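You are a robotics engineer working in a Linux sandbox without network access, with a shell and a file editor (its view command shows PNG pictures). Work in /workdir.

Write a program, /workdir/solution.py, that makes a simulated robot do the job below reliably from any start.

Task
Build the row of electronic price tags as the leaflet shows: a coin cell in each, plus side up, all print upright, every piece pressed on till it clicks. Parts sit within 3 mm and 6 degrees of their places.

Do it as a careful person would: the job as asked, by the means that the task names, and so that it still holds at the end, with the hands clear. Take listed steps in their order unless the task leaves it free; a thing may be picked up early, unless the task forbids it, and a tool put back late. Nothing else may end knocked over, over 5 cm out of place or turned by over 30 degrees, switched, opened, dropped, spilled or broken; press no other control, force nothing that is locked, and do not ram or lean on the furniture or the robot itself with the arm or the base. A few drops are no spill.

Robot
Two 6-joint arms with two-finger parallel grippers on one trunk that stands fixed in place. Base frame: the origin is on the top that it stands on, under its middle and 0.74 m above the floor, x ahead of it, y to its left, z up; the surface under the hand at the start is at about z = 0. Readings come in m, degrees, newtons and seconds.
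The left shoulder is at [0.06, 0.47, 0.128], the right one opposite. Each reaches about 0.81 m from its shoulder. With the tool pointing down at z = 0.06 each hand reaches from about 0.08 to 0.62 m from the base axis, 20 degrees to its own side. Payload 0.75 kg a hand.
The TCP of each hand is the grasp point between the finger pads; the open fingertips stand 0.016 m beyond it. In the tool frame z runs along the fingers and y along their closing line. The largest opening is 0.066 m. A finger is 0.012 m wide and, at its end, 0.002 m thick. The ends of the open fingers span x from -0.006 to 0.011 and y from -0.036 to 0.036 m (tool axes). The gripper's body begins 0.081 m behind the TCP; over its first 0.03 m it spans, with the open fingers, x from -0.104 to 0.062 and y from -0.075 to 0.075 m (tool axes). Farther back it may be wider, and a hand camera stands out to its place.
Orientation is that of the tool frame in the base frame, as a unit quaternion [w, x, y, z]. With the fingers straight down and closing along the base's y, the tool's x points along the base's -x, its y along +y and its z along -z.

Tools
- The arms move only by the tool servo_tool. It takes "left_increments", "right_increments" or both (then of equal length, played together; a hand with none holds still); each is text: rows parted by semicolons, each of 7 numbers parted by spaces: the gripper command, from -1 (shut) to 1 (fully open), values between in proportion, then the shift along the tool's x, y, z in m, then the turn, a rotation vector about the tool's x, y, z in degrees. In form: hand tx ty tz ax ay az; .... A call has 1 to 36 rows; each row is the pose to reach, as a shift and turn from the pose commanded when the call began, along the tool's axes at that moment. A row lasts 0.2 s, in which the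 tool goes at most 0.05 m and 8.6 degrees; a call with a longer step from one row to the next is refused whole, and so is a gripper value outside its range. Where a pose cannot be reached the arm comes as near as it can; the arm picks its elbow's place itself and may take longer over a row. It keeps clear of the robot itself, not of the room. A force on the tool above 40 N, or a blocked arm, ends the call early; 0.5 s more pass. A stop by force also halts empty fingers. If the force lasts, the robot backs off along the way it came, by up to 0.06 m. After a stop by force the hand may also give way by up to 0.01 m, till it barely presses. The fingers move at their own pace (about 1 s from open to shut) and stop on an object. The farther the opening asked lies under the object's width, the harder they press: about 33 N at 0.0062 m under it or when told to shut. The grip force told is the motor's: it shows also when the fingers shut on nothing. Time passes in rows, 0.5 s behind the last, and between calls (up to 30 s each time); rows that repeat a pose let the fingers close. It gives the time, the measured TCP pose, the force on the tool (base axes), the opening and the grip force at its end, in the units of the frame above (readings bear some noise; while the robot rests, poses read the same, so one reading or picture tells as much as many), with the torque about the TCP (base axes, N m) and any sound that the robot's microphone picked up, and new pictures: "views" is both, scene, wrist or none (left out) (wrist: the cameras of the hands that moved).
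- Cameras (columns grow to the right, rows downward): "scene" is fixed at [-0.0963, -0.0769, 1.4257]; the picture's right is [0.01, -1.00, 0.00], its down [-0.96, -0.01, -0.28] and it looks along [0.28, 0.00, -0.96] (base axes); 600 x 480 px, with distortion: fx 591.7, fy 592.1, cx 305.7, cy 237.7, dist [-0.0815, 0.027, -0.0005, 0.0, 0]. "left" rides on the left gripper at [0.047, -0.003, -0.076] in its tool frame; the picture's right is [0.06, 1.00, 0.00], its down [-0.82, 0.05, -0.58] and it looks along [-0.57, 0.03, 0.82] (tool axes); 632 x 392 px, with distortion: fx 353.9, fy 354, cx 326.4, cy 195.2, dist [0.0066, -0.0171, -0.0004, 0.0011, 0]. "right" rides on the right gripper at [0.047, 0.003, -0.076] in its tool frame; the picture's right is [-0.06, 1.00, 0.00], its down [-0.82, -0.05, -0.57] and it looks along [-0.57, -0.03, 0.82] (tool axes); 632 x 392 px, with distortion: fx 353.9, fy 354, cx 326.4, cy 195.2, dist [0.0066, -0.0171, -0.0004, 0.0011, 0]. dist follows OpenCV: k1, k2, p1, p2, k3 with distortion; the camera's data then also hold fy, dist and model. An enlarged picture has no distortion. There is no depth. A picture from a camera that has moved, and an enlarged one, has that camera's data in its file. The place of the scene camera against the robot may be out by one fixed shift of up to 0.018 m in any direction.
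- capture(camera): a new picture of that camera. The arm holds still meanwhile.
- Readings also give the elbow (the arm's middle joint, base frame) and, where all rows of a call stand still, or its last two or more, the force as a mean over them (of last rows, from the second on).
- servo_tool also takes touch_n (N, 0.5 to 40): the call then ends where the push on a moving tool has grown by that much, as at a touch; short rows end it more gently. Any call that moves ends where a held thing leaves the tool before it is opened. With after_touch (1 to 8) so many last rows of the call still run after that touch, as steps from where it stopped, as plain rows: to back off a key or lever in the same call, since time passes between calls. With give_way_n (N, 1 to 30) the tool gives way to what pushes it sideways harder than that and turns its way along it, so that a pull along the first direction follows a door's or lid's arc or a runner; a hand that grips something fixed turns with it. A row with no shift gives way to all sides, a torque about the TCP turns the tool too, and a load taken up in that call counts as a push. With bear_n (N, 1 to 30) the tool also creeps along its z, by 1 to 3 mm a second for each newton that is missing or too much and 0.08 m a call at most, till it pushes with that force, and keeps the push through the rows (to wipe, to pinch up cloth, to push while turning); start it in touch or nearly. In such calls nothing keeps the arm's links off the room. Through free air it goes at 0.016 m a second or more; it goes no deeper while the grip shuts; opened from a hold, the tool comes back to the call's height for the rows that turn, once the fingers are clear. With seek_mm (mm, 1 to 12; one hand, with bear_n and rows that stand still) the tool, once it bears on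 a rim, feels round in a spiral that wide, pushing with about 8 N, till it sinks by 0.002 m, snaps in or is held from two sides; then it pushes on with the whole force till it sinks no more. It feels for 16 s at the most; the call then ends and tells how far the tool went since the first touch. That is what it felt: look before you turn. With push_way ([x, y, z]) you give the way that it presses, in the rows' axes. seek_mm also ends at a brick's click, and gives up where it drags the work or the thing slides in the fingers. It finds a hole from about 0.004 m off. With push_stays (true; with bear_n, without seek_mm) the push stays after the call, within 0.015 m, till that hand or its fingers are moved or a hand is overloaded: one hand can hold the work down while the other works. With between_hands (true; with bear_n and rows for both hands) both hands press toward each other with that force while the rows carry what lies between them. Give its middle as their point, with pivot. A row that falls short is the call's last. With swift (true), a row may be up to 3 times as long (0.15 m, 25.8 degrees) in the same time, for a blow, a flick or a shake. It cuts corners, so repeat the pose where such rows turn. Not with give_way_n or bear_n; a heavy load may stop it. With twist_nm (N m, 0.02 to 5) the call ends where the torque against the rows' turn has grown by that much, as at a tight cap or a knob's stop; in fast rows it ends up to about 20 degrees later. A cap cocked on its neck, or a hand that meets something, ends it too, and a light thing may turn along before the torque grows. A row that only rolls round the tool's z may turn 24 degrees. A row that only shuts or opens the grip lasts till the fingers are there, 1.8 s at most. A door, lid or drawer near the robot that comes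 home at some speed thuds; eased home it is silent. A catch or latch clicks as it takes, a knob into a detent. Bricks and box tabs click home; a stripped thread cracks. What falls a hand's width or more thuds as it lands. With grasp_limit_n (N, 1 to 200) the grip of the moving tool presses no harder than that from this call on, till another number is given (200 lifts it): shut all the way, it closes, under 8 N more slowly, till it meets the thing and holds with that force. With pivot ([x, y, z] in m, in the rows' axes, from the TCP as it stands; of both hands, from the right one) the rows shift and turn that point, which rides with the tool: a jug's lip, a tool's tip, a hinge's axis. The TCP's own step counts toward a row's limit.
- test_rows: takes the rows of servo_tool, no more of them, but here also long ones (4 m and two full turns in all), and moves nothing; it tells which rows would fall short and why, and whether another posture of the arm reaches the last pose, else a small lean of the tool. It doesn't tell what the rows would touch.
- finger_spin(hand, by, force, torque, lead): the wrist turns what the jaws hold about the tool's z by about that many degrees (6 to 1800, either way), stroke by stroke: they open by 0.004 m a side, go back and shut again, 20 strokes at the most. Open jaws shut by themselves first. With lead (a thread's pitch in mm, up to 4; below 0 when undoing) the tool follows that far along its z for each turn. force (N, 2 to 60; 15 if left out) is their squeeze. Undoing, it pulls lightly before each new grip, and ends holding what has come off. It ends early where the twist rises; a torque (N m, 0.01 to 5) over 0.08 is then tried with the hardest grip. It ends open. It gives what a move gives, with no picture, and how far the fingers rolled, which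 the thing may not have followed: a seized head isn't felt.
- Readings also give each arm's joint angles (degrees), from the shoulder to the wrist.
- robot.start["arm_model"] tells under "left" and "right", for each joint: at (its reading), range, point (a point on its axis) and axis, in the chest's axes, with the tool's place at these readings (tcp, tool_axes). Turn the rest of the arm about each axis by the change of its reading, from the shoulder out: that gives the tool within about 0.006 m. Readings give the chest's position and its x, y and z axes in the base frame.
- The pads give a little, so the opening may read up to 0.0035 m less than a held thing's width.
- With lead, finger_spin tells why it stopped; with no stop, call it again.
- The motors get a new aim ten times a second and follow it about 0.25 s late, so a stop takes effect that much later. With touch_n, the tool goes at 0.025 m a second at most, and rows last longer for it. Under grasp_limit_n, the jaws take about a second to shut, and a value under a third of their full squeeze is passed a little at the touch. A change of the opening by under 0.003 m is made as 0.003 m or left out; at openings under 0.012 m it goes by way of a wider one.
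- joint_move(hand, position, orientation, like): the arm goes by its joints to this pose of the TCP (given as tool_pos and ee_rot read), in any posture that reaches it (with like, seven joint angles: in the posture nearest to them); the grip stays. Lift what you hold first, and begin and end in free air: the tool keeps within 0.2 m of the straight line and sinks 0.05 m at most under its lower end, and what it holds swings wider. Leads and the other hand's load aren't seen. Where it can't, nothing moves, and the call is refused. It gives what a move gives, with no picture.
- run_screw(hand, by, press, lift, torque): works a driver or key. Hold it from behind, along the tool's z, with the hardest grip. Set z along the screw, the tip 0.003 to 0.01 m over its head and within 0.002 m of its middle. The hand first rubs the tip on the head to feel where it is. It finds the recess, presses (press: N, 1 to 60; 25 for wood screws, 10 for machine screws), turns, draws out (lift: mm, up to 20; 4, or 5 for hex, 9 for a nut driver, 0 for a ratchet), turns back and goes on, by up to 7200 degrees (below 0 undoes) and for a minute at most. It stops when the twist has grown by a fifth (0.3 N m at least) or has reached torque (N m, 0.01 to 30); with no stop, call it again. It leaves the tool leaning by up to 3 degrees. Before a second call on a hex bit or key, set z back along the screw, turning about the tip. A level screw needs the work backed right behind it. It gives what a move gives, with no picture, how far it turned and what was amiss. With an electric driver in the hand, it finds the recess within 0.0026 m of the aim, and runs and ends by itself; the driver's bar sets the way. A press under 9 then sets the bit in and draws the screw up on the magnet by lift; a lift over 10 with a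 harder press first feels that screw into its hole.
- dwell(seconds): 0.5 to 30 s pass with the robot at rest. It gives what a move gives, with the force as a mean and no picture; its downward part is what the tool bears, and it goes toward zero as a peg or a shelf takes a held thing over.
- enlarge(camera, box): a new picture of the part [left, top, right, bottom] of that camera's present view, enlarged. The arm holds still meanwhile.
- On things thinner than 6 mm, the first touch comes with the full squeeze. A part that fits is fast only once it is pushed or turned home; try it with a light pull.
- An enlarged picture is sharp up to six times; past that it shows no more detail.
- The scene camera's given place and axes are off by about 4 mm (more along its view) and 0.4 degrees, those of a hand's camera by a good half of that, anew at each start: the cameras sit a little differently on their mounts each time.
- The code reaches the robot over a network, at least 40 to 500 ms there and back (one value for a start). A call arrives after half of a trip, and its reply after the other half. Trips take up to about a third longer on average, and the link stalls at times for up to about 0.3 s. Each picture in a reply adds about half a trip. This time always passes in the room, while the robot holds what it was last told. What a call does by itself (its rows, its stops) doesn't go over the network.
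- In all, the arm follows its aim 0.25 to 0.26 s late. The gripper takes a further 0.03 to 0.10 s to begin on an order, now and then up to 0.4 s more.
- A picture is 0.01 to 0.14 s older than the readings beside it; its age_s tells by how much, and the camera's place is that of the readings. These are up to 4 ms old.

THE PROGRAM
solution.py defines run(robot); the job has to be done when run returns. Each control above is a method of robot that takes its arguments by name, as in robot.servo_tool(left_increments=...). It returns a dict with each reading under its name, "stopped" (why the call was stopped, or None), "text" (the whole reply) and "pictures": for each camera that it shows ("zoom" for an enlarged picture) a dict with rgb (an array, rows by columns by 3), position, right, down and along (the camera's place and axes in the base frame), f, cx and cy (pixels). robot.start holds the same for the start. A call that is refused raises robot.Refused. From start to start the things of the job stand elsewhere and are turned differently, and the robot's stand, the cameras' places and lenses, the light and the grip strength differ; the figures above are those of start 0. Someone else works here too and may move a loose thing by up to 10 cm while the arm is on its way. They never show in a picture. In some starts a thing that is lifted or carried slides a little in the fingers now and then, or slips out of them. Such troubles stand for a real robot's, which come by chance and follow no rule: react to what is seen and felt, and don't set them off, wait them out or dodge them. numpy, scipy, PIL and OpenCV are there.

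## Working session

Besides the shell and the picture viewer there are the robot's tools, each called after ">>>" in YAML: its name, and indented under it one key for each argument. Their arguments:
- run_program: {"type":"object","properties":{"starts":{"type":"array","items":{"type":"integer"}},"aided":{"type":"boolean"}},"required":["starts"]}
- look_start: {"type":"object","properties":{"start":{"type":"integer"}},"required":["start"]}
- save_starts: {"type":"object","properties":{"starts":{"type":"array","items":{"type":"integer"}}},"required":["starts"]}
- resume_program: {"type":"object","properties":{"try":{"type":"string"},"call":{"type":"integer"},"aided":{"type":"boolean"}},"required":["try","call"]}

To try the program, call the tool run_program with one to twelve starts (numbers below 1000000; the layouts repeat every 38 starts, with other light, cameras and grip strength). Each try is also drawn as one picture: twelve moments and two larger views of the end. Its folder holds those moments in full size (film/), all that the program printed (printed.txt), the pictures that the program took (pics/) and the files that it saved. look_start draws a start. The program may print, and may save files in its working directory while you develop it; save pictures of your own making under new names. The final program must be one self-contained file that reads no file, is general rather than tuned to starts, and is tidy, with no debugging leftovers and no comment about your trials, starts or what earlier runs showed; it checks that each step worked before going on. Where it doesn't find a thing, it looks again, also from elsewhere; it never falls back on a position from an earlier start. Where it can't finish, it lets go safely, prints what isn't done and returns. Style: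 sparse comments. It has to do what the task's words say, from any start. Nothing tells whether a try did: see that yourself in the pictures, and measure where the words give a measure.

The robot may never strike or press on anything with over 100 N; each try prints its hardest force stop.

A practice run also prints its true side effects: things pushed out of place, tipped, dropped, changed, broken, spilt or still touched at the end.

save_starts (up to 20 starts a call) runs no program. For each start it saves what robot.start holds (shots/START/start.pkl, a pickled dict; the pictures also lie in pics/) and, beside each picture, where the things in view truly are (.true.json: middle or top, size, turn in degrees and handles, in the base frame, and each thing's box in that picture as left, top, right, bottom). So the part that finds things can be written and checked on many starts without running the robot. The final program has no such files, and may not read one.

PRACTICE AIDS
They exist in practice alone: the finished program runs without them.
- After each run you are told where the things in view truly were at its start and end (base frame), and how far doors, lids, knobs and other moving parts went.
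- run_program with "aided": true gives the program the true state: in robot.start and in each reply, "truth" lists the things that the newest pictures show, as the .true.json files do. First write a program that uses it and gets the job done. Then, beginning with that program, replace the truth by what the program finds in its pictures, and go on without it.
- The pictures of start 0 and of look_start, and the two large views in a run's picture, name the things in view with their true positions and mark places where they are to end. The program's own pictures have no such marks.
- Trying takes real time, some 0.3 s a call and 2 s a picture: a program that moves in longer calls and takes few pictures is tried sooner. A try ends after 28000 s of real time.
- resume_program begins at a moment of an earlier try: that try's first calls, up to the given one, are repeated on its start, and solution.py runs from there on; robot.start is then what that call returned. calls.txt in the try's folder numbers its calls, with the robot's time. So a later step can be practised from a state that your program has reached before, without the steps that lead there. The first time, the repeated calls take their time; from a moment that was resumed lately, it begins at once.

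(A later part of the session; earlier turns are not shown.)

```bash
cd /workdir && cat src/e_arm.py src/f_room.py
```

```text
# ---------------------------------------------------------------- the arms

PAD_END = 0.0015  # the pads touch this much sooner than the nominal fingertips


class Mishap(Exception):
    """A step went wrong, and the job may go on once the arm is free."""


class Linkage:
    LOW = np.array([-170, -100, 16, -170, -100, -172]) * DEG
    HIGH = np.array([170, 68, 175, 170, 123, 172]) * DEG

    def __init__(self, start, hand):
        model = start["arm_model"][hand]
        points = np.array(model["point"] + [model["tcp"]])[[1, 3, 5, 7]]
        links = np.diff(points, axis=0)
        self.shoulder = points[0] + start["chest position"]
        self.upper, self.fore, self.hand = norm(links, axis=1)
        self.crank = np.arctan2(np.cross(EZ, links[0]) @ model["axis"][1], links[0, 2]) - model["at"][1] * DEG

    def chain(self, q):
        """Tool pose, and a point and the direction of each joint's axis."""
        waist = rz(q[0])
        forearm = waist @ ry(q[1] + q[2])
        rolled = forearm @ rz(q[3])
        R = rolled @ ry(q[4]) @ rz(q[5])
        elbow = self.shoulder + waist @ ry(q[1] + self.crank)[:, 2] * self.upper
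        wrist = elbow + forearm[:, 2] * self.fore
        return (pose(wrist + R[:, 2] * self.hand, R), np.array([self.shoulder] * 2 + [elbow] + [wrist] * 3),
                np.array([EZ, waist[:, 1], waist[:, 1], forearm[:, 2], rolled[:, 1], R[:, 2]]))

    def forward(self, q):
        return self.chain(q)[0]

    def jacobian(self, q):
        """Motion of the tool in its own axes for each joint."""
        T, points, axes = self.chain(q)
        return np.c_[np.cross(axes, T[:3, 3] - points) @ T[:3, :3], axes @ T[:3, :3]].T

    def inverse(self, T):
        w = T[:3, 3] - T[:3, 2] * self.hand - self.shoulder
        d, a, b = norm(w), self.upper, self.fore
        bend = np.arccos(np.clip((d * d - a * a - b * b) / (2 * a * b), -1, 1))
        lift = np.arctan2(np.hypot(w[0], w[1]), w[2]) - np.arctan2(b * np.sin(bend), a + b * np.cos(bend))
        waist = np.arctan2(w[1], w[0])
        W = (rz(waist) @ ry(lift + bend)).T @ T[:3, :3]
        return np.array([waist, lift - self.crank, bend + self.crank, np.arctan2(W[1, 2], W[0, 2]),
                         np.arccos(np.clip(W[2, 2], -1, 1)), np.arctan2(W[2, 1], -W[2, 0])])

    def sweep(self, q0, q1):
        """Joint rows between two postures, with the TCP on an arc round the shoulder."""
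        ends = [self.forward(q)[:3, 3] - self.shoulder for q in (q0, q1)]
        a, b = (np.array([np.arctan2(p[1], p[0]), np.hypot(p[0], p[1]), p[2]]) for p in ends)
        turn = norm(self.jacobian((q0 + q1) / 2)[3:] @ (q1 - q0))
        count = int(max(norm((b - a) * (max(a[1], b[1]), 1, 1)) / 0.036, turn / (7 * DEG))) + 1
        rows = []
        for t in np.linspace(0, 1, count + 1)[1:]:
            T, (turn, reach, height) = self.forward(q0 + (q1 - q0) * t), a + (b - a) * t
            T[:3, 3] = self.shoulder + rz(turn) @ (reach, 0, height)
            rows.append(self.inverse(T))
        return rows


class Arm:
    """Its errors are fixed joint offsets, play that changes as it moves, and the camera's seat."""
    OFFSET = np.array([1.0, 0.8, 0.8, 2.0, 1.5, 3.0]) * DEG
    PLAY = np.array([0.2, 0.2, 0.25, 0.3, 0.3, 0.3]) * DEG
    FRICTION = np.array([0.27, 0.7, 0.35, 0.12, 0.15, 0.22]) * DEG
    STIFFNESS = np.array([43, 265, 227, 14, 37, 10.0])

    def __init__(self, robot, hand, belief):
        self.robot, self.hand, self.belief = robot, hand, belief
        self.side = 1 if hand == "left" else -1
        self.link = Linkage(robot.start, hand)
        self.offsets, self.play, self.q = np.zeros(6), np.zeros(6), None
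        self.held, self.held_width, self.touching, self.astray = None, 0.0, False, True
        self.clicks = self.touches = 0
        picture = robot.start["pictures"][hand]
        axes = Rotation.from_matrix(np.c_[picture["right"], picture["down"], picture["along"]]).as_matrix()
        self.mount = pose(-EZ * PAD_END) @ inv(self.read_pose(robot.start)) @ pose(picture["position"], axes)
        seat = adjoint(self.mount) @ spread(1.5, 1.5, 0.2, 0.2) @ adjoint(self.mount).T
        belief.add(self, linalg.block_diag(np.diag(self.OFFSET ** 2), np.diag(self.PLAY ** 2), seat))
        self.note(robot.start)
        self.aim, self.grip = self.q, 1.0
        self.lag = np.array([self.FRICTION, -self.FRICTION]) + np.array([0, 0.2, 0.55, 0, -0.1, 0]) * DEG

    def correct(self, step):
        self.offsets, self.play = self.offsets + step[:6], self.play + step[6:12]
        self.mount = twist(step[12:]) @ self.mount

    @property
    def error(self):
        return self.offsets + self.play

    @property
    def pose(self):
        return self.link.forward(self.q + self.error)

    def slopes(self):
        J = self.link.jacobian(self.q + self.error)
        return self.belief.rows((self.index[:6], J), (self.index[6:12], J))

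    def read_pose(self, reply):
        turn = Rotation.from_quat(np.roll(reply[self.hand + "_ee_rot"], -1))
        return pose(reply[self.hand + "_tool_pos"], turn.as_matrix())

    def note(self, reply):
        q = self.link.inverse(self.read_pose(reply))
        if self.q is not None:
            moved = np.abs(q - self.q)
            keep = np.exp(-(moved + 0.05 * moved.sum()) / (12 * DEG))
            self.play = self.play * keep
            index = self.index[6:12]
            self.belief.assign(index, self.belief.rows((index, np.diag(keep))), np.diag(self.PLAY ** 2 * (1 - keep ** 2)))
        self.q, self.reply, self.gap = q, reply, reply[self.hand + "_finger_gap"]
        self.listen(reply)

    def listen(self, reply):
        heard = " ".join(line for line in reply["text"].splitlines() if line.startswith("heard"))
        self.clicks += ("snap" in heard or "click" in heard) - ("pop" in heard)

    @property
    def slipped(self):
        return self.held is not None and self.gap < self.held_width * 0.7

    def sync(self, lift):
        """Rises a little by a move after which the commanded pose is known."""
        T = raised(self.link.forward(self.q), lift)
        turn = np.roll(Rotation.from_matrix(T[:3, :3]).as_quat(), 1)
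        self.note(self.robot.joint_move(hand=self.hand, position=T[:3, 3].tolist(), orientation=turn.tolist(),
                                        like=list(self.reply[self.hand + "_joint angles"])))
        self.aim, self.astray, self.touching = self.link.inverse(T), False, False

    def rows_for(self, aims):
        start = self.link.forward(self.aim)
        rows = [np.r_[self.grip, offset(start, self.link.forward(q)) / np.repeat([1, DEG], 3)] for q in aims]
        return {self.hand + "_increments": ";".join(" ".join(f"{v:.6f}" for v in row) for row in rows)}

    def servo(self, aims, grip=None, **options):
        """Plays rows of commanded joint angles; False if it was stopped."""
        self.grip = self.grip if grip is None else grip
        for first in range(0, len(aims), 36):
            chunk = aims[first:first + 36]
            self.note(self.robot.servo_tool(**self.rows_for(chunk), **options))
            self.aim = self.q if self.reply["stopped"] else chunk[-1]
            if self.slipped or "out of reach" in self.reply["text"] or self.reply["stopped"] and not self.touching:
                self.astray = True
                raise Mishap("the part slipped" if self.slipped else "the arm was held up")
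            if self.reply["stopped"]:
                return False
        return True

    def aim_for(self, q, way=0):
        """The command that brings the joints to q against weight and friction, moving that way."""
        reach = norm((self.link.chain(q)[1][3] - self.link.shoulder)[:2])
        return q - self.lag.mean(0) + way * (self.lag[0] - self.lag[1]) / 2 - np.eye(6)[1] * 1.9 * DEG * reach

    def follow(self, path, grip=None):
        """Moves along rows of joint readings."""
        aims, slack, way, before = [], self.q, np.zeros(6), self.q
        for q in path:
            slack = np.clip(slack, q - 0.1 * DEG, q + 0.1 * DEG)
            way = (q - slack) / (0.1 * DEG)
            aims.append(self.aim_for(q, way))
        if not self.servo(self.subdivided(aims + [aims[-1], self.aim_for(path[-1])]), grip):
            return False
        miss = np.clip(self.q - path[-1], -0.7 * DEG, 0.7 * DEG)
        if not self.touching:
            self.lag += 0.3 * miss * np.array([way < -0.9, way > 0.9]) * (np.abs(self.q - before) > 0.05 * DEG)
        return True

    def push(self, q, force):
        """Leans on what lies under the tool with about this force (base axes), from the posture q."""
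        torque = self.link.jacobian(q)[:3].T @ (self.link.forward(q)[:3, :3].T @ force)
        aim = self.aim_for(q, np.clip(torque, -1, 1)) + torque / self.STIFFNESS
        return self.servo(self.subdivided(list(np.linspace(self.aim, aim, 6)[1:]) + [aim] * 3))

    def set_gap(self, gap):
        return self.servo([self.aim], grip=float(np.clip(gap / 0.033 - 1, -1, 1)))

    def subdivided(self, aims):
        rows, last = [], self.aim
        for q in aims:
            step = offset(self.link.forward(last), self.link.forward(q))
            count = int(max(norm(step[:3]) / 0.045, norm(step[3:]) / (8 * DEG))) + 1
            rows += list(np.linspace(last, q, count + 1)[1:])
            last = q
        return rows

    def joints_for(self, T):
        return self.link.inverse(T) - self.error

    def straight(self, T, step=0.02, **options):
        start = self.pose
        change = offset(start, T)
        count = int(max(norm(change[:3]) / step, norm(change[3:]) / (5 * DEG))) + 1
        return self.follow([self.joints_for(start @ twist(change * t)) for t in np.linspace(0, 1, count + 1)[1:]], **options)

    def view(self):
        reply = self.robot.capture(camera=self.hand)
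        self.listen(reply)
        return View(reply["pictures"][self.hand], self.mount, self.gap)


# ---------------------------------------------------------------- keeping clear of the room

MAP_STEP = 0.003
MAP_X, MAP_Y = np.arange(-0.15, 0.72, MAP_STEP), np.arange(-0.75, 0.75, MAP_STEP)
BOARD_TOP, BOARD_SLOPE = 0.265, np.tan(18 * DEG)
# Balls round the gripper: centre in the tool frame, and radius.
GRIPPER = np.array([(x, y, z, r) for z in (-0.09, -0.12) for x, y, r in (
    (-0.094, 0.02, 0.01), (-0.094, -0.02, 0.01), (-0.06, 0, 0.025), (0.052, 0.02, 0.012), (0.052, -0.02, 0.012),
    (0, 0.06, 0.02), (0, -0.06, 0.02))] + [(0.005, y, -0.02, 0.01) for y in (-0.045, 0.045)] + [(0, 0, -0.16, 0.045)])
# The same for the robot's own guard, which keeps the gripper off the arm's base.
HULL = np.array([(x, side * y, z, r) for side in (1, -1) for x, y, z, r in (
    (1, 36, -30, 10), (17, 54, -70, 0), (-81, 31, -115, 1), (-95, 30, -154, 2), (45, 3, -83, 4), (44, 33, -118, 3),
    (-4, 46, -87, 18), (-12, 0, -151, 30))]) * MM


def cells_of(P):
    index = np.rint((P[..., :2] - (MAP_X[0], MAP_Y[0])) / MAP_STEP).astype(int)
    return np.clip(index[..., 0], 0, len(MAP_X) - 1), np.clip(index[..., 1], 0, len(MAP_Y) - 1)


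def paint(mask, thing, value):
    cv2.fillConvexPoly(mask.view(np.uint8), np.int32(cells_of(apply(thing.pose, thing.shape.corners)))[::-1].T.copy(), value)


class Room:
    """Boards that lean back behind the work, side walls, the mast and the arms' bases."""

    def __init__(self, shoulders):
        self.shoulders = shoulders
        self.front = np.full(len(MAP_Y), 0.36)
        self.sides = [shoulders[1][1] - 0.15, shoulders[0][1] + 0.15]
        self.bare = np.zeros((len(MAP_X), len(MAP_Y)), bool)

    def learn(self, wood, things):
        """The room reaches as far as the table's top and the things on it were seen."""
        labels = ndimage.label(ndimage.binary_opening(wood, iterations=2))[0]
        self.bare = labels == np.bincount(labels.ravel(), minlength=2)[1:].argmax() + 1
        table = self.bare.copy()
        for thing in things:
            paint(table, thing, 1)
        far = ndimage.maximum_filter1d((table * MAP_X[:, None]).max(0), 7)
        self.front = np.maximum(ndimage.minimum_filter1d(far, 21), 0.36)
        wide = MAP_Y[table.sum(0) > 20]
        self.sides = [np.min(wide - 0.01, initial=-0.6), np.max(wide + 0.01, initial=0.6)]

    def clearance(self, arm, q):
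        T, points, _ = arm.link.chain(q)
        shoulder, elbow, wrist = points[[0, 2, 3]]
        corner = shoulder + rz(q[0]) @ ry(q[1])[:, 2] * arm.link.upper * np.cos(arm.link.crank)
        x, y, z = np.vstack([apply(T, GRIPPER[:, :3]), wrist, (2 * wrist + elbow) / 3, corner]).T
        radius = np.r_[GRIPPER[:, 3], 0.045, 0.04, 0.04]
        board = np.maximum((np.interp(y, MAP_Y, self.front) + z * BOARD_SLOPE - x) * 0.95, z - BOARD_TOP)
        room = np.min([board, y - self.sides[0], self.sides[1] - y, np.hypot(x, y) - 0.025], axis=0) - radius
        hull = apply(T, HULL[:, :3])
        out = norm(hull[:, :2] - shoulder[:2], axis=1)
        base = (np.minimum(np.maximum(out - 0.127, hull[:, 2] - 0.086), out - 0.06) - HULL[:, 3]).min() - 0.007
        return min(room.min(), 1.5 * base, 4 * base, (z - radius)[:14].min() - 0.015)

    def ease(self, arm, T):
        """How well the tool can work at T: 0 at best, below -3 not at all."""
        q = arm.link.inverse(T)
        margin = np.minimum(q - arm.link.LOW, arm.link.HIGH - q).min()
        if margin < 7 * DEG or abs(q[3]) > 80 * DEG or abs(q[0]) > 120 * DEG:
            return -9.0
        return -max(0, 1 - self.clearance(arm, q) / 0.03) * 2 - max(0, 1 - (q[2] / DEG - 23) / 22)

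    def route(self, arm, goal):
        """Joint rows to the goal, by way of points nearer the base where the direct sweep is tight."""
        link, start, best = arm.link, arm.q + arm.error, None

        def drawn(q, by):
            T = link.forward(q)
            out = (T[:3, 3] - link.shoulder) * (1, 1, 0)
            T[:3, 3] += out * (np.clip(0.31, norm(out) - by, norm(out) + by) / norm(out) - 1)
            return link.inverse(T)

        enough = min(0.025, self.clearance(arm, start) - 0.002, self.clearance(arm, goal) - 0.002)
        for first, last in ((0, 0), (0.05, 0), (0, 0.05), (0.06, 0.06), (0.12, 0.03), (0.03, 0.12), (0.12, 0.12), (0.3, 0.3)):
            vias = [start] + [drawn(q, by) for q, by in ((start, first), (goal, last)) if by] + [goal]
            rows = [q for a, b in zip(vias, vias[1:]) for q in link.sweep(a, b)]
            room = min(self.clearance(arm, q) for q in rows)
            if best is None or room > best[0] + 0.002:
                best = room, rows
            if room > enough:
                break
        return [q - arm.error for q in best[1]]
```

```bash
cd /workdir && cat src/g_find.py src/h_eyes.py
```

```text
# ---------------------------------------------------------------- finding things on the table

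WOOD_WEIGHT = 280


def plan_view(view, tool, height):
    """The picture laid on the map, and how near (0 to 1) each cell is seen."""
    fine = [(axis[:, None] + np.array([-0.25, 0.25]) * MAP_STEP).ravel() for axis in (MAP_X, MAP_Y)]
    Q = apply(inv(tool), grid(*fine, height))
    uv, local = view.project(Q), apply(view.to_camera, Q)
    near = np.clip(1 - norm(local, axis=2) / 0.62, 0, 1) * view.sees(uv) * (local[..., 2] > 0.03)
    image = cv2.resize(view.read(view.sharp, uv), (len(MAP_Y), len(MAP_X)), interpolation=cv2.INTER_AREA)
    return image, np.minimum.reduce([near[i::2, j::2] for i in (0, 1) for j in (0, 1)])


def grounds(image, seen):
    """Where the plan view shows wood, and where the mat's dark grey or the rail's blue."""
    logs = np.log(image + 8)
    tint = logs[..., :2] - logs[..., 1:]
    woody = seen & (norm(tint - (0.33, 0.45), axis=2) < 0.24)
    typical = np.median(tint[woody], axis=0) if woody.any() else np.array([0.33, 0.45])
    along, across = tint @ typical / (typical @ typical), tint @ (typical[::-1] * (1, -1)) / norm(typical)
    level = np.median(logs[woody, 0]) if woody.any() else 5.0
    grey = (norm(tint, axis=2) < 0.3) & (logs[..., 0] < level - 0.3)
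    return seen & (abs(along - 1) < 0.42) & (abs(across) < 0.08), seen & (grey | (along < -0.1) & (abs(across) < 0.2))


def templates(group):
    """Top views of a group of (shape, pose) on wood and on the mat."""
    counts = 2 * np.rint(group[0][0].size[:2] / 2 / MAP_STEP + 1.5).astype(int) + 1
    P = grid(*((np.arange(3 * n) - (3 * n - 1) / 2) * MAP_STEP / 3 for n in counts))
    for ground in ("wood", "mat"):
        image = np.tile(np.r_[COLOUR[ground], WOOD_WEIGHT * (ground == "wood")], (P[..., 0].size, 1))
        for shape, T in group:
            height, colour = from_above(shape, apply(inv(T), P.reshape(-1, 3)))
            image[height > -1] = np.pad(colour[height > -1], ((0, 0), (0, 1)))
        yield cv2.GaussianBlur(np.float32(image.reshape(counts[0], 3, counts[1], 3, 4).mean((1, 3))), (0, 0), 1)


def matches(image, wood, seen, groups, yaws, least):
    """(score, name, pose) where a template fits the plan view, the best first."""
    if seen.sum() < 100:
        return []
    cells = np.argwhere(seen)
    patterns = {name: list(templates(group)) for name, group in groups.items()}
    image = np.dstack([image, WOOD_WEIGHT * wood])
    image = cv2.GaussianBlur(np.where(seen[..., None], image, np.median(image[seen], axis=0)), (0, 0), 0.7)
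    image = np.dstack([image, seen]).astype(np.float32)
    found = []
    for yaw in yaws:
        R = rz(yaw)[:2, :2]
        turned = cells @ R
        lo = turned.min(0) - 3
        size = np.int32(turned.max(0) + 4 - lo)
        picture = cv2.warpAffine(image, np.c_[R[::-1, ::-1], (R @ lo)[::-1]], tuple(size[::-1]), flags=cv2.WARP_INVERSE_MAP | 1)
        colours = np.ascontiguousarray(picture[..., :4])
        for name, group in patterns.items():
            h, w = group[0].shape[:2]
            if h > size[0] or w > size[1]:
                continue
            whole = cv2.blur(picture[..., 4], (w, h))[h // 2:size[0] - h // 2, w // 2:size[1] - w // 2] > 0.8
            for flip in (1,) if name in ("stop", "cell", "stand") else (1, -1):
                score = np.max([cv2.matchTemplate(colours, p[::flip, ::flip].copy(), cv2.TM_CCOEFF_NORMED) for p in group], 0) * whole
                for i, j in np.argwhere((score > least) & (score == cv2.dilate(score, np.ones((9, 9))))):
                    x, y = R @ (lo + (i + h // 2, j + w // 2)) * MAP_STEP + (MAP_X[0], MAP_Y[0])
                    found.append((score[i, j], name, flat(x, y, 0, yaw + np.pi * (flip < 0))))
    return sorted(found, key=first, reverse=True)


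def outline(shape, margin):
    corners = shape.corners + np.sign(shape.corners) * margin
    return np.vstack(np.linspace(corners, np.roll(corners, 1, 0), 6, endpoint=False))


def among(kind, T, parts):
    """Whether one of these (kind, pose) is a like part that lies alike."""
    reach, parallel = (0.011, -1) if kind == "cell" else (0.018, 0.9)
    return any(other in family(kind) and norm((T - U)[:2, 3]) < reach and abs(T[:, 0] @ U[:, 0]) > parallel for other, U in parts)


def detect(view, tool, kinds, seated, fallen):
    """(kind, fit) of loose parts in a view. Round the point fallen they may lie on other things, and tilted."""
    image, near = plan_view(view, tool, 0.01)
    seen = near > 0.1
    wood, dark = grounds(image, seen)
    ground = wood | dark | ~seen
    groups = {kind: [(SHAPES[kind], np.eye(4))] for kind in kinds}
    rims = {kind: (outline(SHAPES[kind], -0.3 * SHAPES[kind].size[:2].min()), outline(SHAPES[kind], 0.009)) for kind in kinds}
    found, tried, taken = [], [], []
    for score, kind, T in matches(image, wood, seen, groups, np.arange(12) * 15 * DEG, 0.55 if fallen is None else 0.4):
        at = T[:2, 3]
        anyhow = fallen is not None and norm(at - fallen[:2]) < 0.11
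        inner, outer = (cells_of(apply(T, rim)) for rim in rims[kind])
        if wood[inner].mean() > 0.35 or not anyhow and (ground[inner].mean() > 0.8 or ground[outer].mean() < 0.75):
            continue
        if len(tried) > 30 or any(norm(at - p[:2]) < 0.028 for p in taken):
            continue
        if among(kind, T, tried):
            continue
        tried.append((kind, T))
        G = inv(tool) @ raised(T, 0.01 - 0.8 * SHAPES[kind].size[2])
        ray = apply(inv(G), view.mount[:3, 3])
        cov = spread(2, 1, 12 if anyhow else 3, 20 if kind == "cell" else 6)
        cov[:3, :3] += np.outer(ray, ray) * ((0.012 if anyhow else 0.008) / norm(ray)) ** 2
        turns = [flat(0, 0, 0, a) for a in np.linspace(0, 2 * np.pi, {"stop": 1, "cell": 6}.get(kind, 2), endpoint=False)]
        fits = [Fit(view, SHAPES[kind], G @ turn, adjoint(turn).T @ cov @ adjoint(turn)) for turn in turns]
        alike, kind, fit = max(((likeness(view, k, fit.T), k, fit) for k in family(kind) for fit in fits), key=lambda c: c[0] + c[2].quality)
        trace("     try", kind, at.round(3), round(score, 2), round(fit.quality, 2), round(alike, 2), fit.count)
        if among(kind, tool @ fit.T, seated):
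            continue
        if fit.quality > 0.8 and fit.count > 25 and alike > (0.3 if kind == "cell" else 0.75) or kind == "back" and fit.quality > 0.6:
            fit.merit, fit.anyhow = alike + fit.quality, anyhow
            found.append((kind, fit))
            taken.append(apply(tool, fit.T[:3, 3]))
    return found


# ---------------------------------------------------------------- keeping track of the things

TRAVEL, OPEN = 0.05, 0.066
PARTS = {"back": 4, "cell": 4, "flag": 1, "stop": 2, **{colour: 1 for colour in FRONTS}}
# Tool poses that show one arm's side of the table: bearing, reach, height, lean, roll.
SURVEY = np.array([(15, 0.34, 0.36, 30, -150), (45, 0.5, 0.36, 40, -150), (75, 0.42, 0.3, 15, -150), (60, 0.34, 0.3, 15, -150),
                   (35, 0.36, 0.3, 0, 0), (45, 0.34, 0.3, 15, 150), (15, 0.42, 0.36, 30, 150)])


def trace(*words):
    pass


class Scene:
    """Moves the arms about and looks."""

    def __init__(self, robot):
        self.robot, self.belief = robot, Belief()
        self.arms = [Arm(robot, hand, self.belief) for hand in ("left", "right")]
        self.room = Room([arm.link.shoulder for arm in self.arms])
        self.rail, self.stand = (Thing(self.belief, kind, np.eye(4), spread(1, 1, 1, 1)) for kind in ("rail", "stand"))
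        self.things, self.seated, self.active, self.surveys = [], [], None, 0

    def loose(self, kinds):
        return [thing for thing in self.things if thing.kind in kinds and thing.carrier is None]

    def travel(self, arm, T):
        low = TRAVEL + 0.02 - arm.pose[2, 3]
        if low > 0.01:
            arm.straight(raised(arm.pose, low))
        arm.follow(self.room.route(arm, arm.link.inverse(raised(T, max(0, TRAVEL + 0.02 - T[2, 3])))))

    def rest(self, arm):
        self.travel(arm, pose(arm.link.shoulder * (1, 1, 0) + (0.22, 0, 0.25), ry(np.pi)))

    def use(self, arm):
        if self.active not in (None, arm):
            self.rest(self.active)
        self.active = arm
        if arm.astray:
            arm.sync(0.03)

    def expected(self, arm, thing):
        G, H = thing.seen_from(arm)
        return G, H - adjoint(inv(G)) @ self.belief.rows((arm.index[12:], np.eye(6)))

    def news(self, arm, thing, fit):
        """What the fit tells the filter: slopes, residual and noise."""
        G, H = self.expected(arm, thing)
        # The fingers hide the ends of a short part, whose rounded edges then tell little of depth and tilt.
        doubt = 60 if thing is arm.held and thing.kind in ("flag", "stop") else 1
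        return H, offset(G, fit.T) + fit.rest, fit.noise + doubt * fit.depth_noise

    def measure(self, arm, view, thing, least):
        """Fits the thing where it is expected, then farther round, and learns from it."""
        G, H = self.expected(arm, thing)
        view.set_mount(arm.mount)
        to_tool, is_rail = inv(arm.pose), thing is self.rail
        others = [(other.shape, to_tool @ other.pose) for other in self.things if other is not thing and (
            other is arm.held or other.near(thing.pose[:3, 3], 0.06) or thing.near(other.pose[:3, 3], 0.04))]
        for wider, needed in (spread(0.7 + is_rail, 0.7, 0.7, 0.6), least), (spread(6, 1.5, 1.5, 3), 0.8):
            # Along the rail, like edges follow closely, and one is easily taken for the next.
            fit = max((Fit(view, thing.shape, G @ flat(x * MM, 0), 2 * self.belief.spread(H), wider, others)
                       for x in (0, -3.5, 3.5)[:1 + 2 * is_rail]), key=lambda fit: fit.quality)
            if fit.count < 30:
                trace("   lost", thing.kind, round(fit.quality, 2), fit.count)
                return False
            news = self.news(arm, thing, fit)
            surprise = self.belief.surprise(*news)
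            trace("   see", thing.kind, round(fit.quality, 2), fit.count, news[1], round(surprise))
            if fit.quality > max(needed, min(0.55 + 0.01 * surprise, 0.8)) and (surprise < 25 or self.has_slid(arm, thing, news)):
                self.belief.update(*news)
                if thing.carrier is None and thing.kind in PARTS:
                    thing.recognise(view, fit.T)
                    thing.settle()
                return True
        trace("   lost", thing.kind, round(fit.quality, 2), fit.count)
        return False

    def has_slid(self, arm, thing, news):
        """Allows for a slide in the fingers or on the table, if that explains the news."""
        before, miss = self.belief.P.copy(), news[1]
        slack = 3 * np.diag(miss ** 2) if thing is arm.held else spread(2 * norm(miss[:3]) / MM, 0, 0, 2 * miss[5] / DEG)
        self.belief.loosen(thing.index, slack + spread(1, 0.3, 0.3, 1))
        if self.belief.surprise(*news) < 20:
            return True
        self.belief.P = before
        return False

    def study(self, arm, view, things, reach, least):
        """Measures those things that are in view and this near; gives the ones found."""
        found = []
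        for thing in things:
            P = apply(inv(arm.pose) @ thing.pose, thing.shape.points[::7])
            shown = view.sees(view.project(P)) & (norm(P - arm.mount[:3, 3], axis=1) < reach)
            if shown.mean() > (0.1 if thing is self.rail else 0.4) and self.measure(arm, view, thing, least):
                found.append(thing)
        return found

    def look(self, arm):
        """Measures what the hand holds and what lies under it."""
        if arm.held:
            self.belief.loosen(arm.held.index, spread(0.3, 0.3, 0.5, 0.2))
        here = arm.pose[:3, 3]
        things = [thing for thing in self.things if thing.near(here, 0.065)]
        things.sort(key=lambda thing: (thing is not arm.held, thing is self.rail, norm(thing.pose[:3, 3] - here)))
        return self.study(arm, arm.view(), things, 0.25, 0.55)

    def take_in(self, arm, view, kinds, fallen=None):
        """Notes the loose parts that a view from high up shows."""
        seated = [(kind, self.rail.pose @ pose(at)) for kind, at in self.seated]
        # An empty holder looks much like a cell.
        seated += [("cell", T @ flat(RING_X * MM, 0)) for kind, T in seated if kind == "back"]
        for kind, fit in sorted(detect(view, arm.pose, kinds, seated, fallen), key=lambda found: -found[1].merit):
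            T = arm.pose @ fit.T
            twins = [thing for thing in self.loose(family(kind)) if thing.near(T[:3, 3], 0.06)]
            for twin in twins:
                if twin.pose[:3, 0] @ T[:3, 0] < 0:
                    twin.turn_round()
            surprise, thing = min(((self.belief.surprise(*self.news(arm, twin, fit)), twin) for twin in twins), key=first, default=(np.inf, None))
            if surprise > 30:
                height, tilt = (7, 15) if fit.anyhow or kind == "cell" else (1, 5)
                thing = Thing(self.belief, kind, flat(*T[:2, 3], height * MM, yaw_of(T)), spread(100, height + 1.5, tilt, 30))
                if self.belief.surprise(*self.news(arm, thing, fit)) < 30:
                    self.things.append(thing)
            trace("   found", kind, T[:3, 3].round(3), round(fit.merit, 2), round(surprise, 1), thing in self.things)
            if thing in self.things:
                self.belief.update(*self.news(arm, thing, fit))
                thing.merit += fit.merit - 1
                thing.recognise(view, fit.T)
            for twin in twins + [thing]:
                twin.settle()

    def weed(self):
        """Of loose parts that overlap, keeps the best attested."""
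        kept = []
        for thing in sorted(self.loose(PARTS), key=lambda t: -t.merit):
            if any(other.near(thing.pose[:3, 3], 0.008) or thing.near(other.pose[:3, 3], 0.008) for other in kept):
                self.things.remove(thing)
            else:
                kept.append(thing)

    def survey(self, kinds):
        """Looks the whole table over, each time from other places."""
        shots = []
        for arm in self.arms[::-1 if self.active is self.arms[1] else 1]:
            self.use(arm)
            arm.grip = 1.0
            for row in SURVEY:
                bearing, reach, height, lean, roll = row + RNG.uniform(-1, 1, 5) * (10, 0.03, 0, 6, 12) * (self.surveys > 0)
                R = rz(-arm.side * bearing * DEG)
                T = pose(arm.link.shoulder * (1, 1, 0) + R @ (reach, 0, height), R @ ry(np.pi - lean * DEG) @ rz(-arm.side * roll * DEG))
                if self.surveys == 0 or self.room.ease(arm, T) > -1:
                    self.travel(arm, T)
                    shots.append((arm, arm.reply, arm.view()))
                    self.take_in(arm, shots[-1][2], kinds)
        self.surveys += 1
        self.weed()
        self.map_out(shots)

    def map_out(self, shots):
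        """Joins the views to a plan, which shows the rail, the stand and the free room."""
        present = [(arm, arm.reply) for arm in self.arms]
        best = np.zeros((len(MAP_X), len(MAP_Y)))
        image, wood = np.zeros((*best.shape, 3), np.float32), best > 0
        for arm, reply, view in shots:
            arm.note(reply)
            plan, near = plan_view(view, arm.pose, 0.006)
            nearer = near > best
            image[nearer], wood[nearer], best[nearer] = plan[nearer], grounds(plan, near > 0)[0][nearer], near[nearer]
        posts = [flat(x * MM, 0, STAND_TOP * MM) for x in CELL_X]
        all_mat = np.where(wood[..., None], COLOUR["mat"], image), np.zeros_like(wood)
        for thing, load, plan in (self.rail, [], all_mat), (self.stand, [(SHAPES["cell"], post) for post in posts], (image, wood)):
            group = {thing.kind: [(thing.shape, np.eye(4))] + load}
            for score, _, T in [] if thing in self.things else matches(*plan, best > 0, group, np.arange(0, np.pi, 3 * DEG), 0.4)[:1]:
                trace("   located", thing.kind, T[:3, 3].round(3), round(score, 2))
                thing.reset(raised(T @ HALF_TURN if T[1, 0] > 0 else T, 0.0015), spread(8, 2, 1.5, 2))
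                cells = [Thing(self.belief, "cell", post, spread(1, 0.3, 1, 4), thing) for post in posts if thing is self.stand]
                for cell in cells:
                    cell.hand_over(None, 0)
                known, self.things, sightings = self.things, self.things + [thing] + cells, 0
                for arm, reply, view in shots:
                    arm.note(reply)
                    sightings += len(self.study(arm, view, [thing], 0.55, 0.7))
                if not sightings:
                    self.things = known
        for arm, reply in present:
            arm.note(reply)
        self.room.learn(wood, self.things)

    def lookouts(self, arm, point, distance):
        """Two easy tool poses, well apart in turn, from which the camera is aimed at the point."""
        poses = []
        for yaw in np.arange(12) * 30 * DEG:
            for lean in (0, 15, 30):
                T = pose(R=rz(yaw) @ ry(np.pi + lean * DEG))
                T[:3, 3] = point - apply(T @ arm.mount, EZ * distance)
                poses.append((self.room.ease(arm, T) + 0.1 * RNG.random(), T))
        best = max(poses, key=first)
        other = max((entry for entry in poses if entry[1][:3, 1] @ best[1][:3, 1] < 0.6), key=first)
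        return [T for ease, T in (best, other) if ease > -2]

    def lose(self, arm, thing):
        """Forgets a part that isn't where it was thought to be, and looks for it round there."""
        trace("LOSE", thing.kind, thing.pose[:3, 3].round(3))
        self.things.remove(thing)
        kinds, point = family(thing.kind), thing.pose[:3, 3] * (1, 1, 0)
        known = len(self.loose(kinds))
        for T in self.lookouts(arm, point, 0.21) + self.lookouts(arm, point, 0.38):
            self.travel(arm, T)
            arm.set_gap(OPEN)
            self.take_in(arm, arm.view(), kinds, point)
            self.weed()
            if len(self.loose(kinds)) > known:
                break
```

```bash
cd /workdir && cat src/i_job.py
```

```text
# ---------------------------------------------------------------- the job

# Per kind, in mm: the fingertips' height over the part's bottom; the part's height over its seat
# when it rests in the seat's mouth and when it rests on the rim; the seat's play.
HANDLING = {"back": (6, 1, 3, 0.9), "cell": (2.2, 0.5, 2.6, 0.75), "flag": (8, 1, 3, 0.9), "stop": (8, 1, 3, 0.9),
            **{colour: (5, 1, 2, 0.9) for colour in FRONTS}}
# The leaflet's steps: each part's kind, and its seat along and above the rail in mm.
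STEPS = ([("back", x, RAIL_FLOOR) for x in TAG_X],
         [("cell", x + RING_X, RAIL_FLOOR + CELL_SEAT) for x in TAG_X],
         [(kind, x, RAIL_FLOOR + FRONT_SEAT) for kind, x in zip(FRONTS, TAG_X)],
         [("flag", 0, RAIL_FLOOR)],
         [("stop", x, RAIL_FLOOR) for x in STOP_X])
MAX_SETBACKS, MAX_SURVEYS = 12, 5


class GiveUp(Exception):
    pass


def grasps(kind, rough=False):
    """Tool poses in the part's frame, each with its drawback; rough ones only serve to shift a part."""
    long = SHAPES[kind].size[0] > 0.05
    turns, leans, shifts = (0,), (0, 10, -10, 20, -20), (-6 * long,)
    if kind == "cell":
        turns, leans = (range(0, 180, 15), (0, 15, -15)) if rough else ((90,), (0,))
    elif rough:
        turns, leans, shifts = ((0, 20, -20, 35, -35), (0, 20, -20, 35, -35), (-6, -22, 22)) if long else ((0, 90), (0, 20, -20, 35, -35), (0,))
    for turn in turns:
        for half in (0, np.pi):
            for lean in leans:
                for shift in shifts:
                    G = flat(0, 0, HANDLING[kind][0] * MM, half) @ flat(shift * MM, 0, 0, turn * DEG) @ pose(R=ry(np.pi + lean * DEG))
                    yield G @ pose(-TIP), abs(lean) / 50 + long * (abs(turn) / 50 + abs(shift + 6) / 100) + 0.1 * (turn == 90)


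def widths(thing, G):
    """The least and the greatest width that the part can have between the pads in this grasp, and the opening for it."""
    size, (askew, square) = thing.shape.size, np.abs(G[:2, 1])
    if thing.kind == "cell":
        return size[0], size[0], size[0] + 0.011
    least, most = (size[0], size[0]) if square < 0.5 else (size[1], (size[1] + 0.012 * askew) / square)
    return least, most, min(most + 0.016, OPEN)


class SeatGuess:
    """Where the seat truly lies, counted from where the camera puts it."""

    def __init__(self, kind):
        self.mouth, self.rim, self.play = np.array(HANDLING[kind][1:]) * MM
        self.points = RNG.normal(size=(1500, 3)) * (0.8, 0.5, 0.5) * MM
        self.weights = np.full(len(self.points), 1 / len(self.points))
        self.inside = self.weights

    def fits(self, at, slack):
        return special.expit((self.play - np.abs(at[:2] - self.points[:, :2])) / slack).prod(1)

    def best(self):
        nearby = grid(*[np.linspace(-2.5, 2.5, 21) * MM] * 2).reshape(-1, 3)
        return max(nearby, key=lambda at: self.weights @ self.fits(at, 0.3 * MM))[:2]

    def rests_at(self, at):
        """The chance that a part which has come to rest here is in the seat, not on its rim."""
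        sunk, on_rim = (np.exp(-0.5 * ((at[2] - self.points[:, 2] - z) / (0.5 * MM)) ** 2) + 0.02 for z in (self.mouth, self.rim))
        fits = self.fits(at, 0.15 * MM)
        self.inside, outside = self.weights * fits * sunk, self.weights * (1 - fits) * on_rim
        total = self.inside.sum() + outside.sum()
        self.inside, self.weights = self.inside / total, (self.inside + outside) / total
        return self.inside.sum()

    def refused(self):
        self.weights = self.weights - 0.85 * self.inside
        self.weights /= self.weights.sum()


class Job(Scene):
    def __init__(self, robot):
        super().__init__(robot)
        self.todo = [list(step) for step in STEPS]
        self.failed, self.target = [], None

    # ---- planning

    def ease(self, arm, T):
        failures = sum(norm(T[:3, 3] - U[:3, 3]) < 0.015 and np.sum(T[:3, :3] * U[:3, :3]) > 2.9 for U in self.failed)
        # Over the rail, the camera sees more of it when it faces the rail's middle.
        blind = self.rail.near(T[:3, 3], 0.01) * np.clip(4 * T[:3, 0] @ (self.rail.pose - T)[:3, 3], 0, 0.5)
        return min(self.room.ease(arm, T), self.room.ease(arm, raised(T, TRAVEL))) - 0.7 * failures - blind

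    def hindrance(self, thing, G):
        """Grows with how far the open fingertips would reach into the table or into other things."""
        half = widths(thing, G)[2] / 2
        tips = apply(thing.pose @ G, TIP + grid((-0.005, 0.005), (-half - 0.003, -half, half, half + 0.003)).reshape(-1, 3))
        depth = min(0, thing.pose[2, 3]) - tips[:, 2].min()
        for other in self.things:
            if other is not thing and other.near(thing.pose[:3, 3], 0.06):
                P = apply(inv(other.pose), tips)
                depth = max(depth, (from_above(other.shape, P * (1, 1, 0))[0] - P[:, 2]).max())
        return np.clip(depth / MM, 0, 3)

    def picks(self, thing, rough=False):
        """(score, arm, grasp) for each way to take the part up."""
        ways = [(G, cost + self.hindrance(thing, G)) for G, cost in grasps(thing.kind, rough)]
        return [(self.ease(arm, thing.pose @ G) - cost, arm, G) for arm in self.arms for G, cost in ways]

    def puts(self, kind, seat):
        return [(self.ease(arm, self.rail.pose @ seat @ G) - cost, arm, G) for arm in self.arms for G, cost in grasps(kind)]

    def relay(self, thing, picks, puts):
        """(score, arm, grasp, spot): a bare spot to shift the part to, from which one of puts can take it."""
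        picks, puts = (sorted(ways, key=first, reverse=True)[:8] for ways in (picks, puts))
        picks, puts = ([way for way in ways if way[0] > ways[0][0] - 0.7] for ways in (picks, puts))
        bare = self.room.bare.copy()
        for other in self.things:
            if other is not thing:
                paint(bare, other, 0)
        space = ndimage.distance_transform_edt(bare) * MAP_STEP
        reach = thing.shape.size[0] / 2 - 0.008
        ends = np.array([(-reach, 0, 0), (reach, 0, 0), (0, 0.02, 0), (0, -0.02, 0)])
        spots = []
        for x, y, _ in grid(np.arange(0.06, 0.46, 0.02), np.arange(-0.5, 0.5, 0.02)).reshape(-1, 3):
            spans = [min(norm(way[1].link.shoulder[:2] - (x, y)) for way in ways) for ways in (picks, puts)]
            for yaw in np.arange(6) * np.pi / 6 if 0.22 < min(spans) and max(spans) < 0.62 and np.hypot(x, y) > 0.12 else ():
                tight = max(0, 0.04 - space[cells_of(apply(flat(x, y, 0, yaw), ends))].min())
                spots.append((-100 * tight - 8 * max(0, max(spans) - 0.5) - norm(thing.pose[:2, 3] - (x, y)) / 2, x, y, yaw))
        best = (-np.inf, None, None, None)
        for merit, x, y, yaw in sorted(spots, reverse=True)[:200]:
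            if merit + picks[0][0] + puts[0][0] < best[0] + 0.05:
                break
            for spot in flat(x, y, 0, yaw), flat(x, y, 0, yaw + np.pi):
                there, onward = (max(((score + self.ease(arm, spot @ G), arm, G) for score, arm, G in ways), key=first) for ways in (picks, puts))
                best = max(best, (merit + there[0] + onward[0], *there[1:], spot), key=first)
        return best

    # ---- handling

    def feel_ground(self, arm, thing, G):
        """Touches what the part lies on with the open fingertips, to learn where they end."""
        ground = (STAND_PLATE - STAND_TOP) * MM * (thing.pose[2, 3] > 0.008)
        arm.touching = True
        arm.straight(raised(thing.pose @ G, ground - (HANDLING[thing.kind][0] + 1) * MM), step=0.004)
        arm.push(arm.q, -4 * EZ)
        if thing in self.look(arm):
            seen, H = thing.seen_from(arm)
            x, y, z = min(apply(inv(seen), np.vstack(finger_outlines(arm.gap))), key=lambda p: p[2])
            if abs(ground - z) < 5 * MM:
                self.belief.update(-np.array([[0, 0, 1, y, -x, 0]]) @ H, np.array([ground - z]), (0.5 * MM) ** 2)
                arm.touches += 1
            trace("FELT", arm.hand, thing.kind, round((z - ground) / MM, 1), (arm.mount[:3, 3] / MM).round(1))

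    def has_plain_ground(self, thing):
        """Whether the part lies level on one of the stand's posts, or on the table far from the rail and the stand."""
        at = thing.pose[:3, 3]
        if self.stand in self.things and self.stand.near(at, 0.03):
            local = apply(inv(self.stand.pose), at) / MM
            return thing.kind == "cell" and min(norm(local - (x, 0, STAND_TOP)) for x in CELL_X) < 4
        return at[2] < 0.008 and tilt_of(thing.pose) < 5 * DEG and not self.rail.near(at, 0.06)

    def pick(self, arm, thing, G):
        least, most, opening = widths(thing, G)
        kind, self.target = thing.kind, thing.pose @ G
        self.use(arm)
        arm.grip = opening / 0.033 - 1
        self.travel(arm, raised(thing.pose @ G, TRAVEL))
        to_feel = arm.touches < 3 or kind == "cell"
        for step in range(9):
            if thing not in self.look(arm):
                self.lose(arm, thing)
                raise Mishap("a part wasn't where it had been seen")
            miss = apply(arm.pose, TIP) - apply(thing.pose @ G, TIP)
            turned = norm(offset(arm.pose, thing.pose @ G)[3:])
            trace("pick miss", thing.kind, (miss / MM).round(1), round(turned / DEG))
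            if thing.kind != kind or turned > 60 * DEG or self.room.ease(arm, thing.pose @ G) < -5:
                raise Mishap("a part lies otherwise than it seemed")
            aside, above = norm(miss[:2]), miss[2]
            if abs(above) < (0.04 * thing.shape.size[2] + (0.2 + 0.1 * step) * MM) and aside < 2.2 * MM:
                break
            self.target = thing.pose @ G
            if aside > 0.005 or above > 0.03:
                arm.straight(raised(self.target, TRAVEL if aside > 0.035 else 0.02), step=0.008)
                continue
            to_feel = to_feel and self.has_plain_ground(thing)
            if to_feel:
                self.feel_ground(arm, thing, G)
            # The joints' friction is foreseeable only on a way that leads down for some length.
            if to_feel or above < 0.005:
                arm.straight(raised(thing.pose @ G, 0.01))
            to_feel = arm.touching = False
            arm.straight(thing.pose @ G, step=0.006)
        else:
            raise Mishap("the hand didn't get to its grasp")
        arm.set_gap(0)
        trace("shut", arm.gap)
        if not least - 4 * MM < arm.gap < most + 2 * MM:
            arm.set_gap(opening)
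            self.lose(arm, thing)
            raise Mishap("a grasp missed")
        skew = (most - least) / MM
        thing.hand_over(arm, spread(1.5 + 0.15 * skew, 0.5, 1.5, 2 + 0.6 * skew))
        arm.held, arm.held_width, arm.clicks = thing, least, 0
        arm.straight(raised(arm.pose, 0.035))
        self.look(arm)
        trace("held", offset(inv(G), thing.T))

    def release(self, arm):
        arm.set_gap(arm.gap + (0.006 if arm.held_width < 0.03 else 0.012))
        arm.straight(raised(arm.pose, 0.02), step=0.007)
        arm.touching = False

    def put_down(self, arm, spot):
        thing, self.target = arm.held, spot @ inv(arm.held.T)
        self.travel(arm, raised(self.target, TRAVEL))
        self.look(arm)
        arm.straight(raised(spot @ inv(thing.T), 0.008), step=0.01)
        arm.touching = True
        arm.straight(raised(spot @ inv(thing.T), -0.0015), step=0.003)
        thing.hand_over(None, spread(0.7, 1, 1.5, 1.5))
        arm.held = None
        self.release(arm)
        self.look(arm)

    def press(self, arm, hardest):
        """Pushes ever harder until there is a click."""
        q = arm.q
        for force in range(15, hardest + 1, 5):
            steady = arm.push(q, -force * self.rail.pose[:3, 2])
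            trace("push", force, arm.reply.get(arm.hand + "_mean force"), arm.clicks, offset(arm.link.forward(q), arm.link.forward(arm.q)))
            if arm.clicks > 0 or not steady:
                break
        arm.push(q, -2 * EZ)
        self.belief.loosen(self.rail.index, spread(1.0, 0.2, 0.2, 0.3))
        self.belief.loosen(arm.held.index, spread(0.3, 0.5, 1, 0.2))

    def misfit(self, arm, thing, seat):
        """Looks, and tells how the part lies against its seat."""
        found = self.look(arm)
        miss = offset(self.rail.pose @ seat, thing.pose)
        trace("  miss", thing.kind, miss, thing in found, self.rail in found, TRUTH(arm, thing, self.rail, seat))
        return miss

    def lower(self, arm, seat):
        """Sets the held part down, each time where its seat most likely is; True once it is in."""
        thing, presses, guess = arm.held, 0, SeatGuess(arm.held.kind)
        drops_in, aim = thing.kind == "cell", np.zeros(2)
        self.target = self.rail.pose @ seat @ inv(thing.T)

        def goal(height):
            T = self.rail.pose @ seat @ flat(*aim, height) @ inv(thing.T)
            if norm(offset(self.target, T)[3:]) > 15 * DEG:
                raise Mishap("the part sits askew in the fingers")
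            return T

        self.travel(arm, max((goal(0.04) @ pose(EY * y) for y in (0.04, -0.04)), key=lambda T: self.room.ease(arm, T)))
        found = self.look(arm)
        arm.straight(goal(0.025))
        if self.rail not in found + self.look(arm):
            self.things.remove(self.rail)
            raise Mishap("the rail wasn't where it had been seen")
        for attempt in range(14):
            arm.straight(goal(guess.rim + 0.0035), step=0.008)
            arm.touching = False
            trace("hover", (aim / MM).round(1))
            miss = self.misfit(arm, thing, seat)
            if norm(miss[:2] - aim) + abs(miss[5]) * thing.shape.size[0] / 2 * (not drops_in) > 2 * MM and attempt % 3 < 2:
                continue
            arm.touching = True
            arm.straight(goal(0), step=0.002)
            arm.push(arm.q, -4 * EZ)
            self.belief.loosen(self.rail.index, spread(1.0, 0.1, 0.1, 0.15))
            chance = guess.rests_at(self.misfit(arm, thing, seat))
            trace("down", attempt, round(chance, 2))
            if drops_in and chance > 0.6 - 0.03 * attempt:
                return True
            if not drops_in and arm.clicks <= 0 and chance > 0.3 - 0.02 * attempt:
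                presses += 1
                self.press(arm, 30 if presses < 3 else 40)
                guess.refused()
            if arm.clicks > 0 or presses == 5:
                break
            aim = guess.best()
        return arm.clicks > 0

    def insert(self, arm, place, seat):
        thing = arm.held
        try:
            home = self.lower(arm, seat)
        except Mishap:
            home = arm.clicks > 0
            if not home:
                raise
        if not home:
            arm.straight(raised(arm.pose, 0.02), step=0.007)
            arm.touching = False
            raise Mishap(f"a {thing.kind} part didn't go home")
        seated = seat @ flat(0, 0, 0, yaw_of(inv(self.rail.pose @ seat) @ thing.pose))
        thing.reset(seated, spread(1.5, 1, 4, 3) if thing.kind == "cell" else spread(0.5, 0.3, 1, 2), self.rail)
        thing.hand_over(None, 0)
        arm.held = None
        if thing.kind != "cell":
            self.enter(thing, place)
        self.release(arm)
        if thing.kind == "cell":
            self.follow_up(arm, thing)
        trace("PUT", thing.kind, offset(self.rail.pose @ seat, thing.pose), TRUTH(arm, thing, self.rail, seat))

    def follow_up(self, arm, thing):
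        """Looks where a part that has left the hand lies; a cell that lies flat in an open holder is done."""
        if thing not in self.look(arm):
            return self.lose(arm, thing)
        for kind, x, z in self.todo[0]:
            miss = offset(self.rail.pose @ flat(x * MM, 0, z * MM), thing.pose)
            if kind == "cell" and norm(miss[:2]) < 2 * MM and abs(miss[2]) < 2.5 * MM and norm(miss[3:5]) < 6 * DEG:
                return self.enter(thing, (kind, x, z))

    def enter(self, thing, place):
        """From now on the part counts as a piece of the rail."""
        kind, x, z = place
        trace("SEATED", kind)
        self.things.remove(thing)
        self.seated.append((kind, np.array([x, 0, z]) * MM))
        self.rail.shape = self.rail.shape.with_part(*self.seated[-1])
        self.todo[0].remove(place)

    def recover(self):
        """Takes the arm off what it met and empties its hand."""
        arm, thing, slipped = self.active, self.active.held, self.active.slipped
        if slipped:
            arm.held = None
            thing.hand_over(None, spread(2, 2, 4, 4))
        self.use(arm)
        if slipped:
            arm.set_gap(OPEN)
            self.follow_up(arm, thing)
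        elif thing:
            holding = [(0, arm, inv(thing.T))]
            self.put_down(arm, self.relay(thing, holding, holding)[3])

    # ---- the order of work

    def plans(self):
        """(score, arm, grasp, part, place, seat) for each way to take a part to an open place in one go."""
        for place in self.todo[0]:
            kind, x, z = place
            for seat in [flat(x * MM, 0, z * MM, turn) for turn in (0, np.pi)[:1 + (kind == "stop")]]:
                puts = self.puts(kind, seat)
                for thing in self.loose([kind]):
                    for pick, (score, arm, G) in zip(self.picks(thing), puts):
                        yield pick[0] + score, arm, G, thing, place, seat

    def advance(self):
        """Brings the easiest part to its place or nearer to it; looks again if none is known."""
        plans, kind = list(self.plans()), self.todo[0][0][0]
        if not plans or self.rail not in self.things:
            if self.surveys == MAX_SURVEYS:
                raise GiveUp("a part or the rail can't be found")
            return self.survey(family(kind) if self.surveys else [kind for kind in PARTS if kind != "cell"])
        score, arm, G, thing, place, seat = max(plans, key=lambda plan: plan[0] + 0.3 * (plan[1] is self.active))
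        trace("PLAN", thing.kind, thing.pose[:3, 3].round(3), seat[0, 3], arm.hand, round(score, 2))
        spot = None
        if score < -2:
            shift = self.relay(thing, self.picks(thing, rough=True), self.puts(thing.kind, seat))
            trace("RELAY", round(shift[0], 2), shift[1] and shift[1].hand, shift[1] and shift[3][:3, 3])
            if shift[0] > score + 0.5:
                score, arm, G, spot = shift
        if score < -8:
            self.things.remove(thing)
            raise Mishap(f"a {thing.kind} part is out of reach")
        self.pick(arm, thing, G)
        if spot is None:
            self.insert(arm, place, seat)
        else:
            self.put_down(arm, spot)

    def build(self):
        self.use(self.arms[1])
        self.use(self.arms[0])
        setbacks = 0
        for _ in range(120):
            try:
                self.recover()
                self.todo = [step for step in self.todo if step]
                if not self.todo:
                    return
                self.advance()
            except (Mishap, self.robot.Refused) as mishap:
                trace("MISHAP", mishap)
                setbacks += 1
                self.failed += [] if self.target is None else [self.target]
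                if setbacks == MAX_SETBACKS:
                    raise GiveUp(f"too many steps failed; the last: {mishap}")
        raise GiveUp("the work doesn't get on")

    def withdraw(self):
        """Leaves the hand empty and clear of the work."""
        for _ in range(3):
            try:
                self.recover()
                return self.rest(self.active)
            except (Mishap, self.robot.Refused) as mishap:
                print("Couldn't withdraw:", mishap)


def run(robot):
    job = Job(robot)
    try:
        job.build()
    except (GiveUp, Mishap, robot.Refused) as reason:
        print(f"Stopped: {reason}. Not fitted:", ", ".join(kind for step in job.todo for kind, _, _ in step))
    job.withdraw()
```

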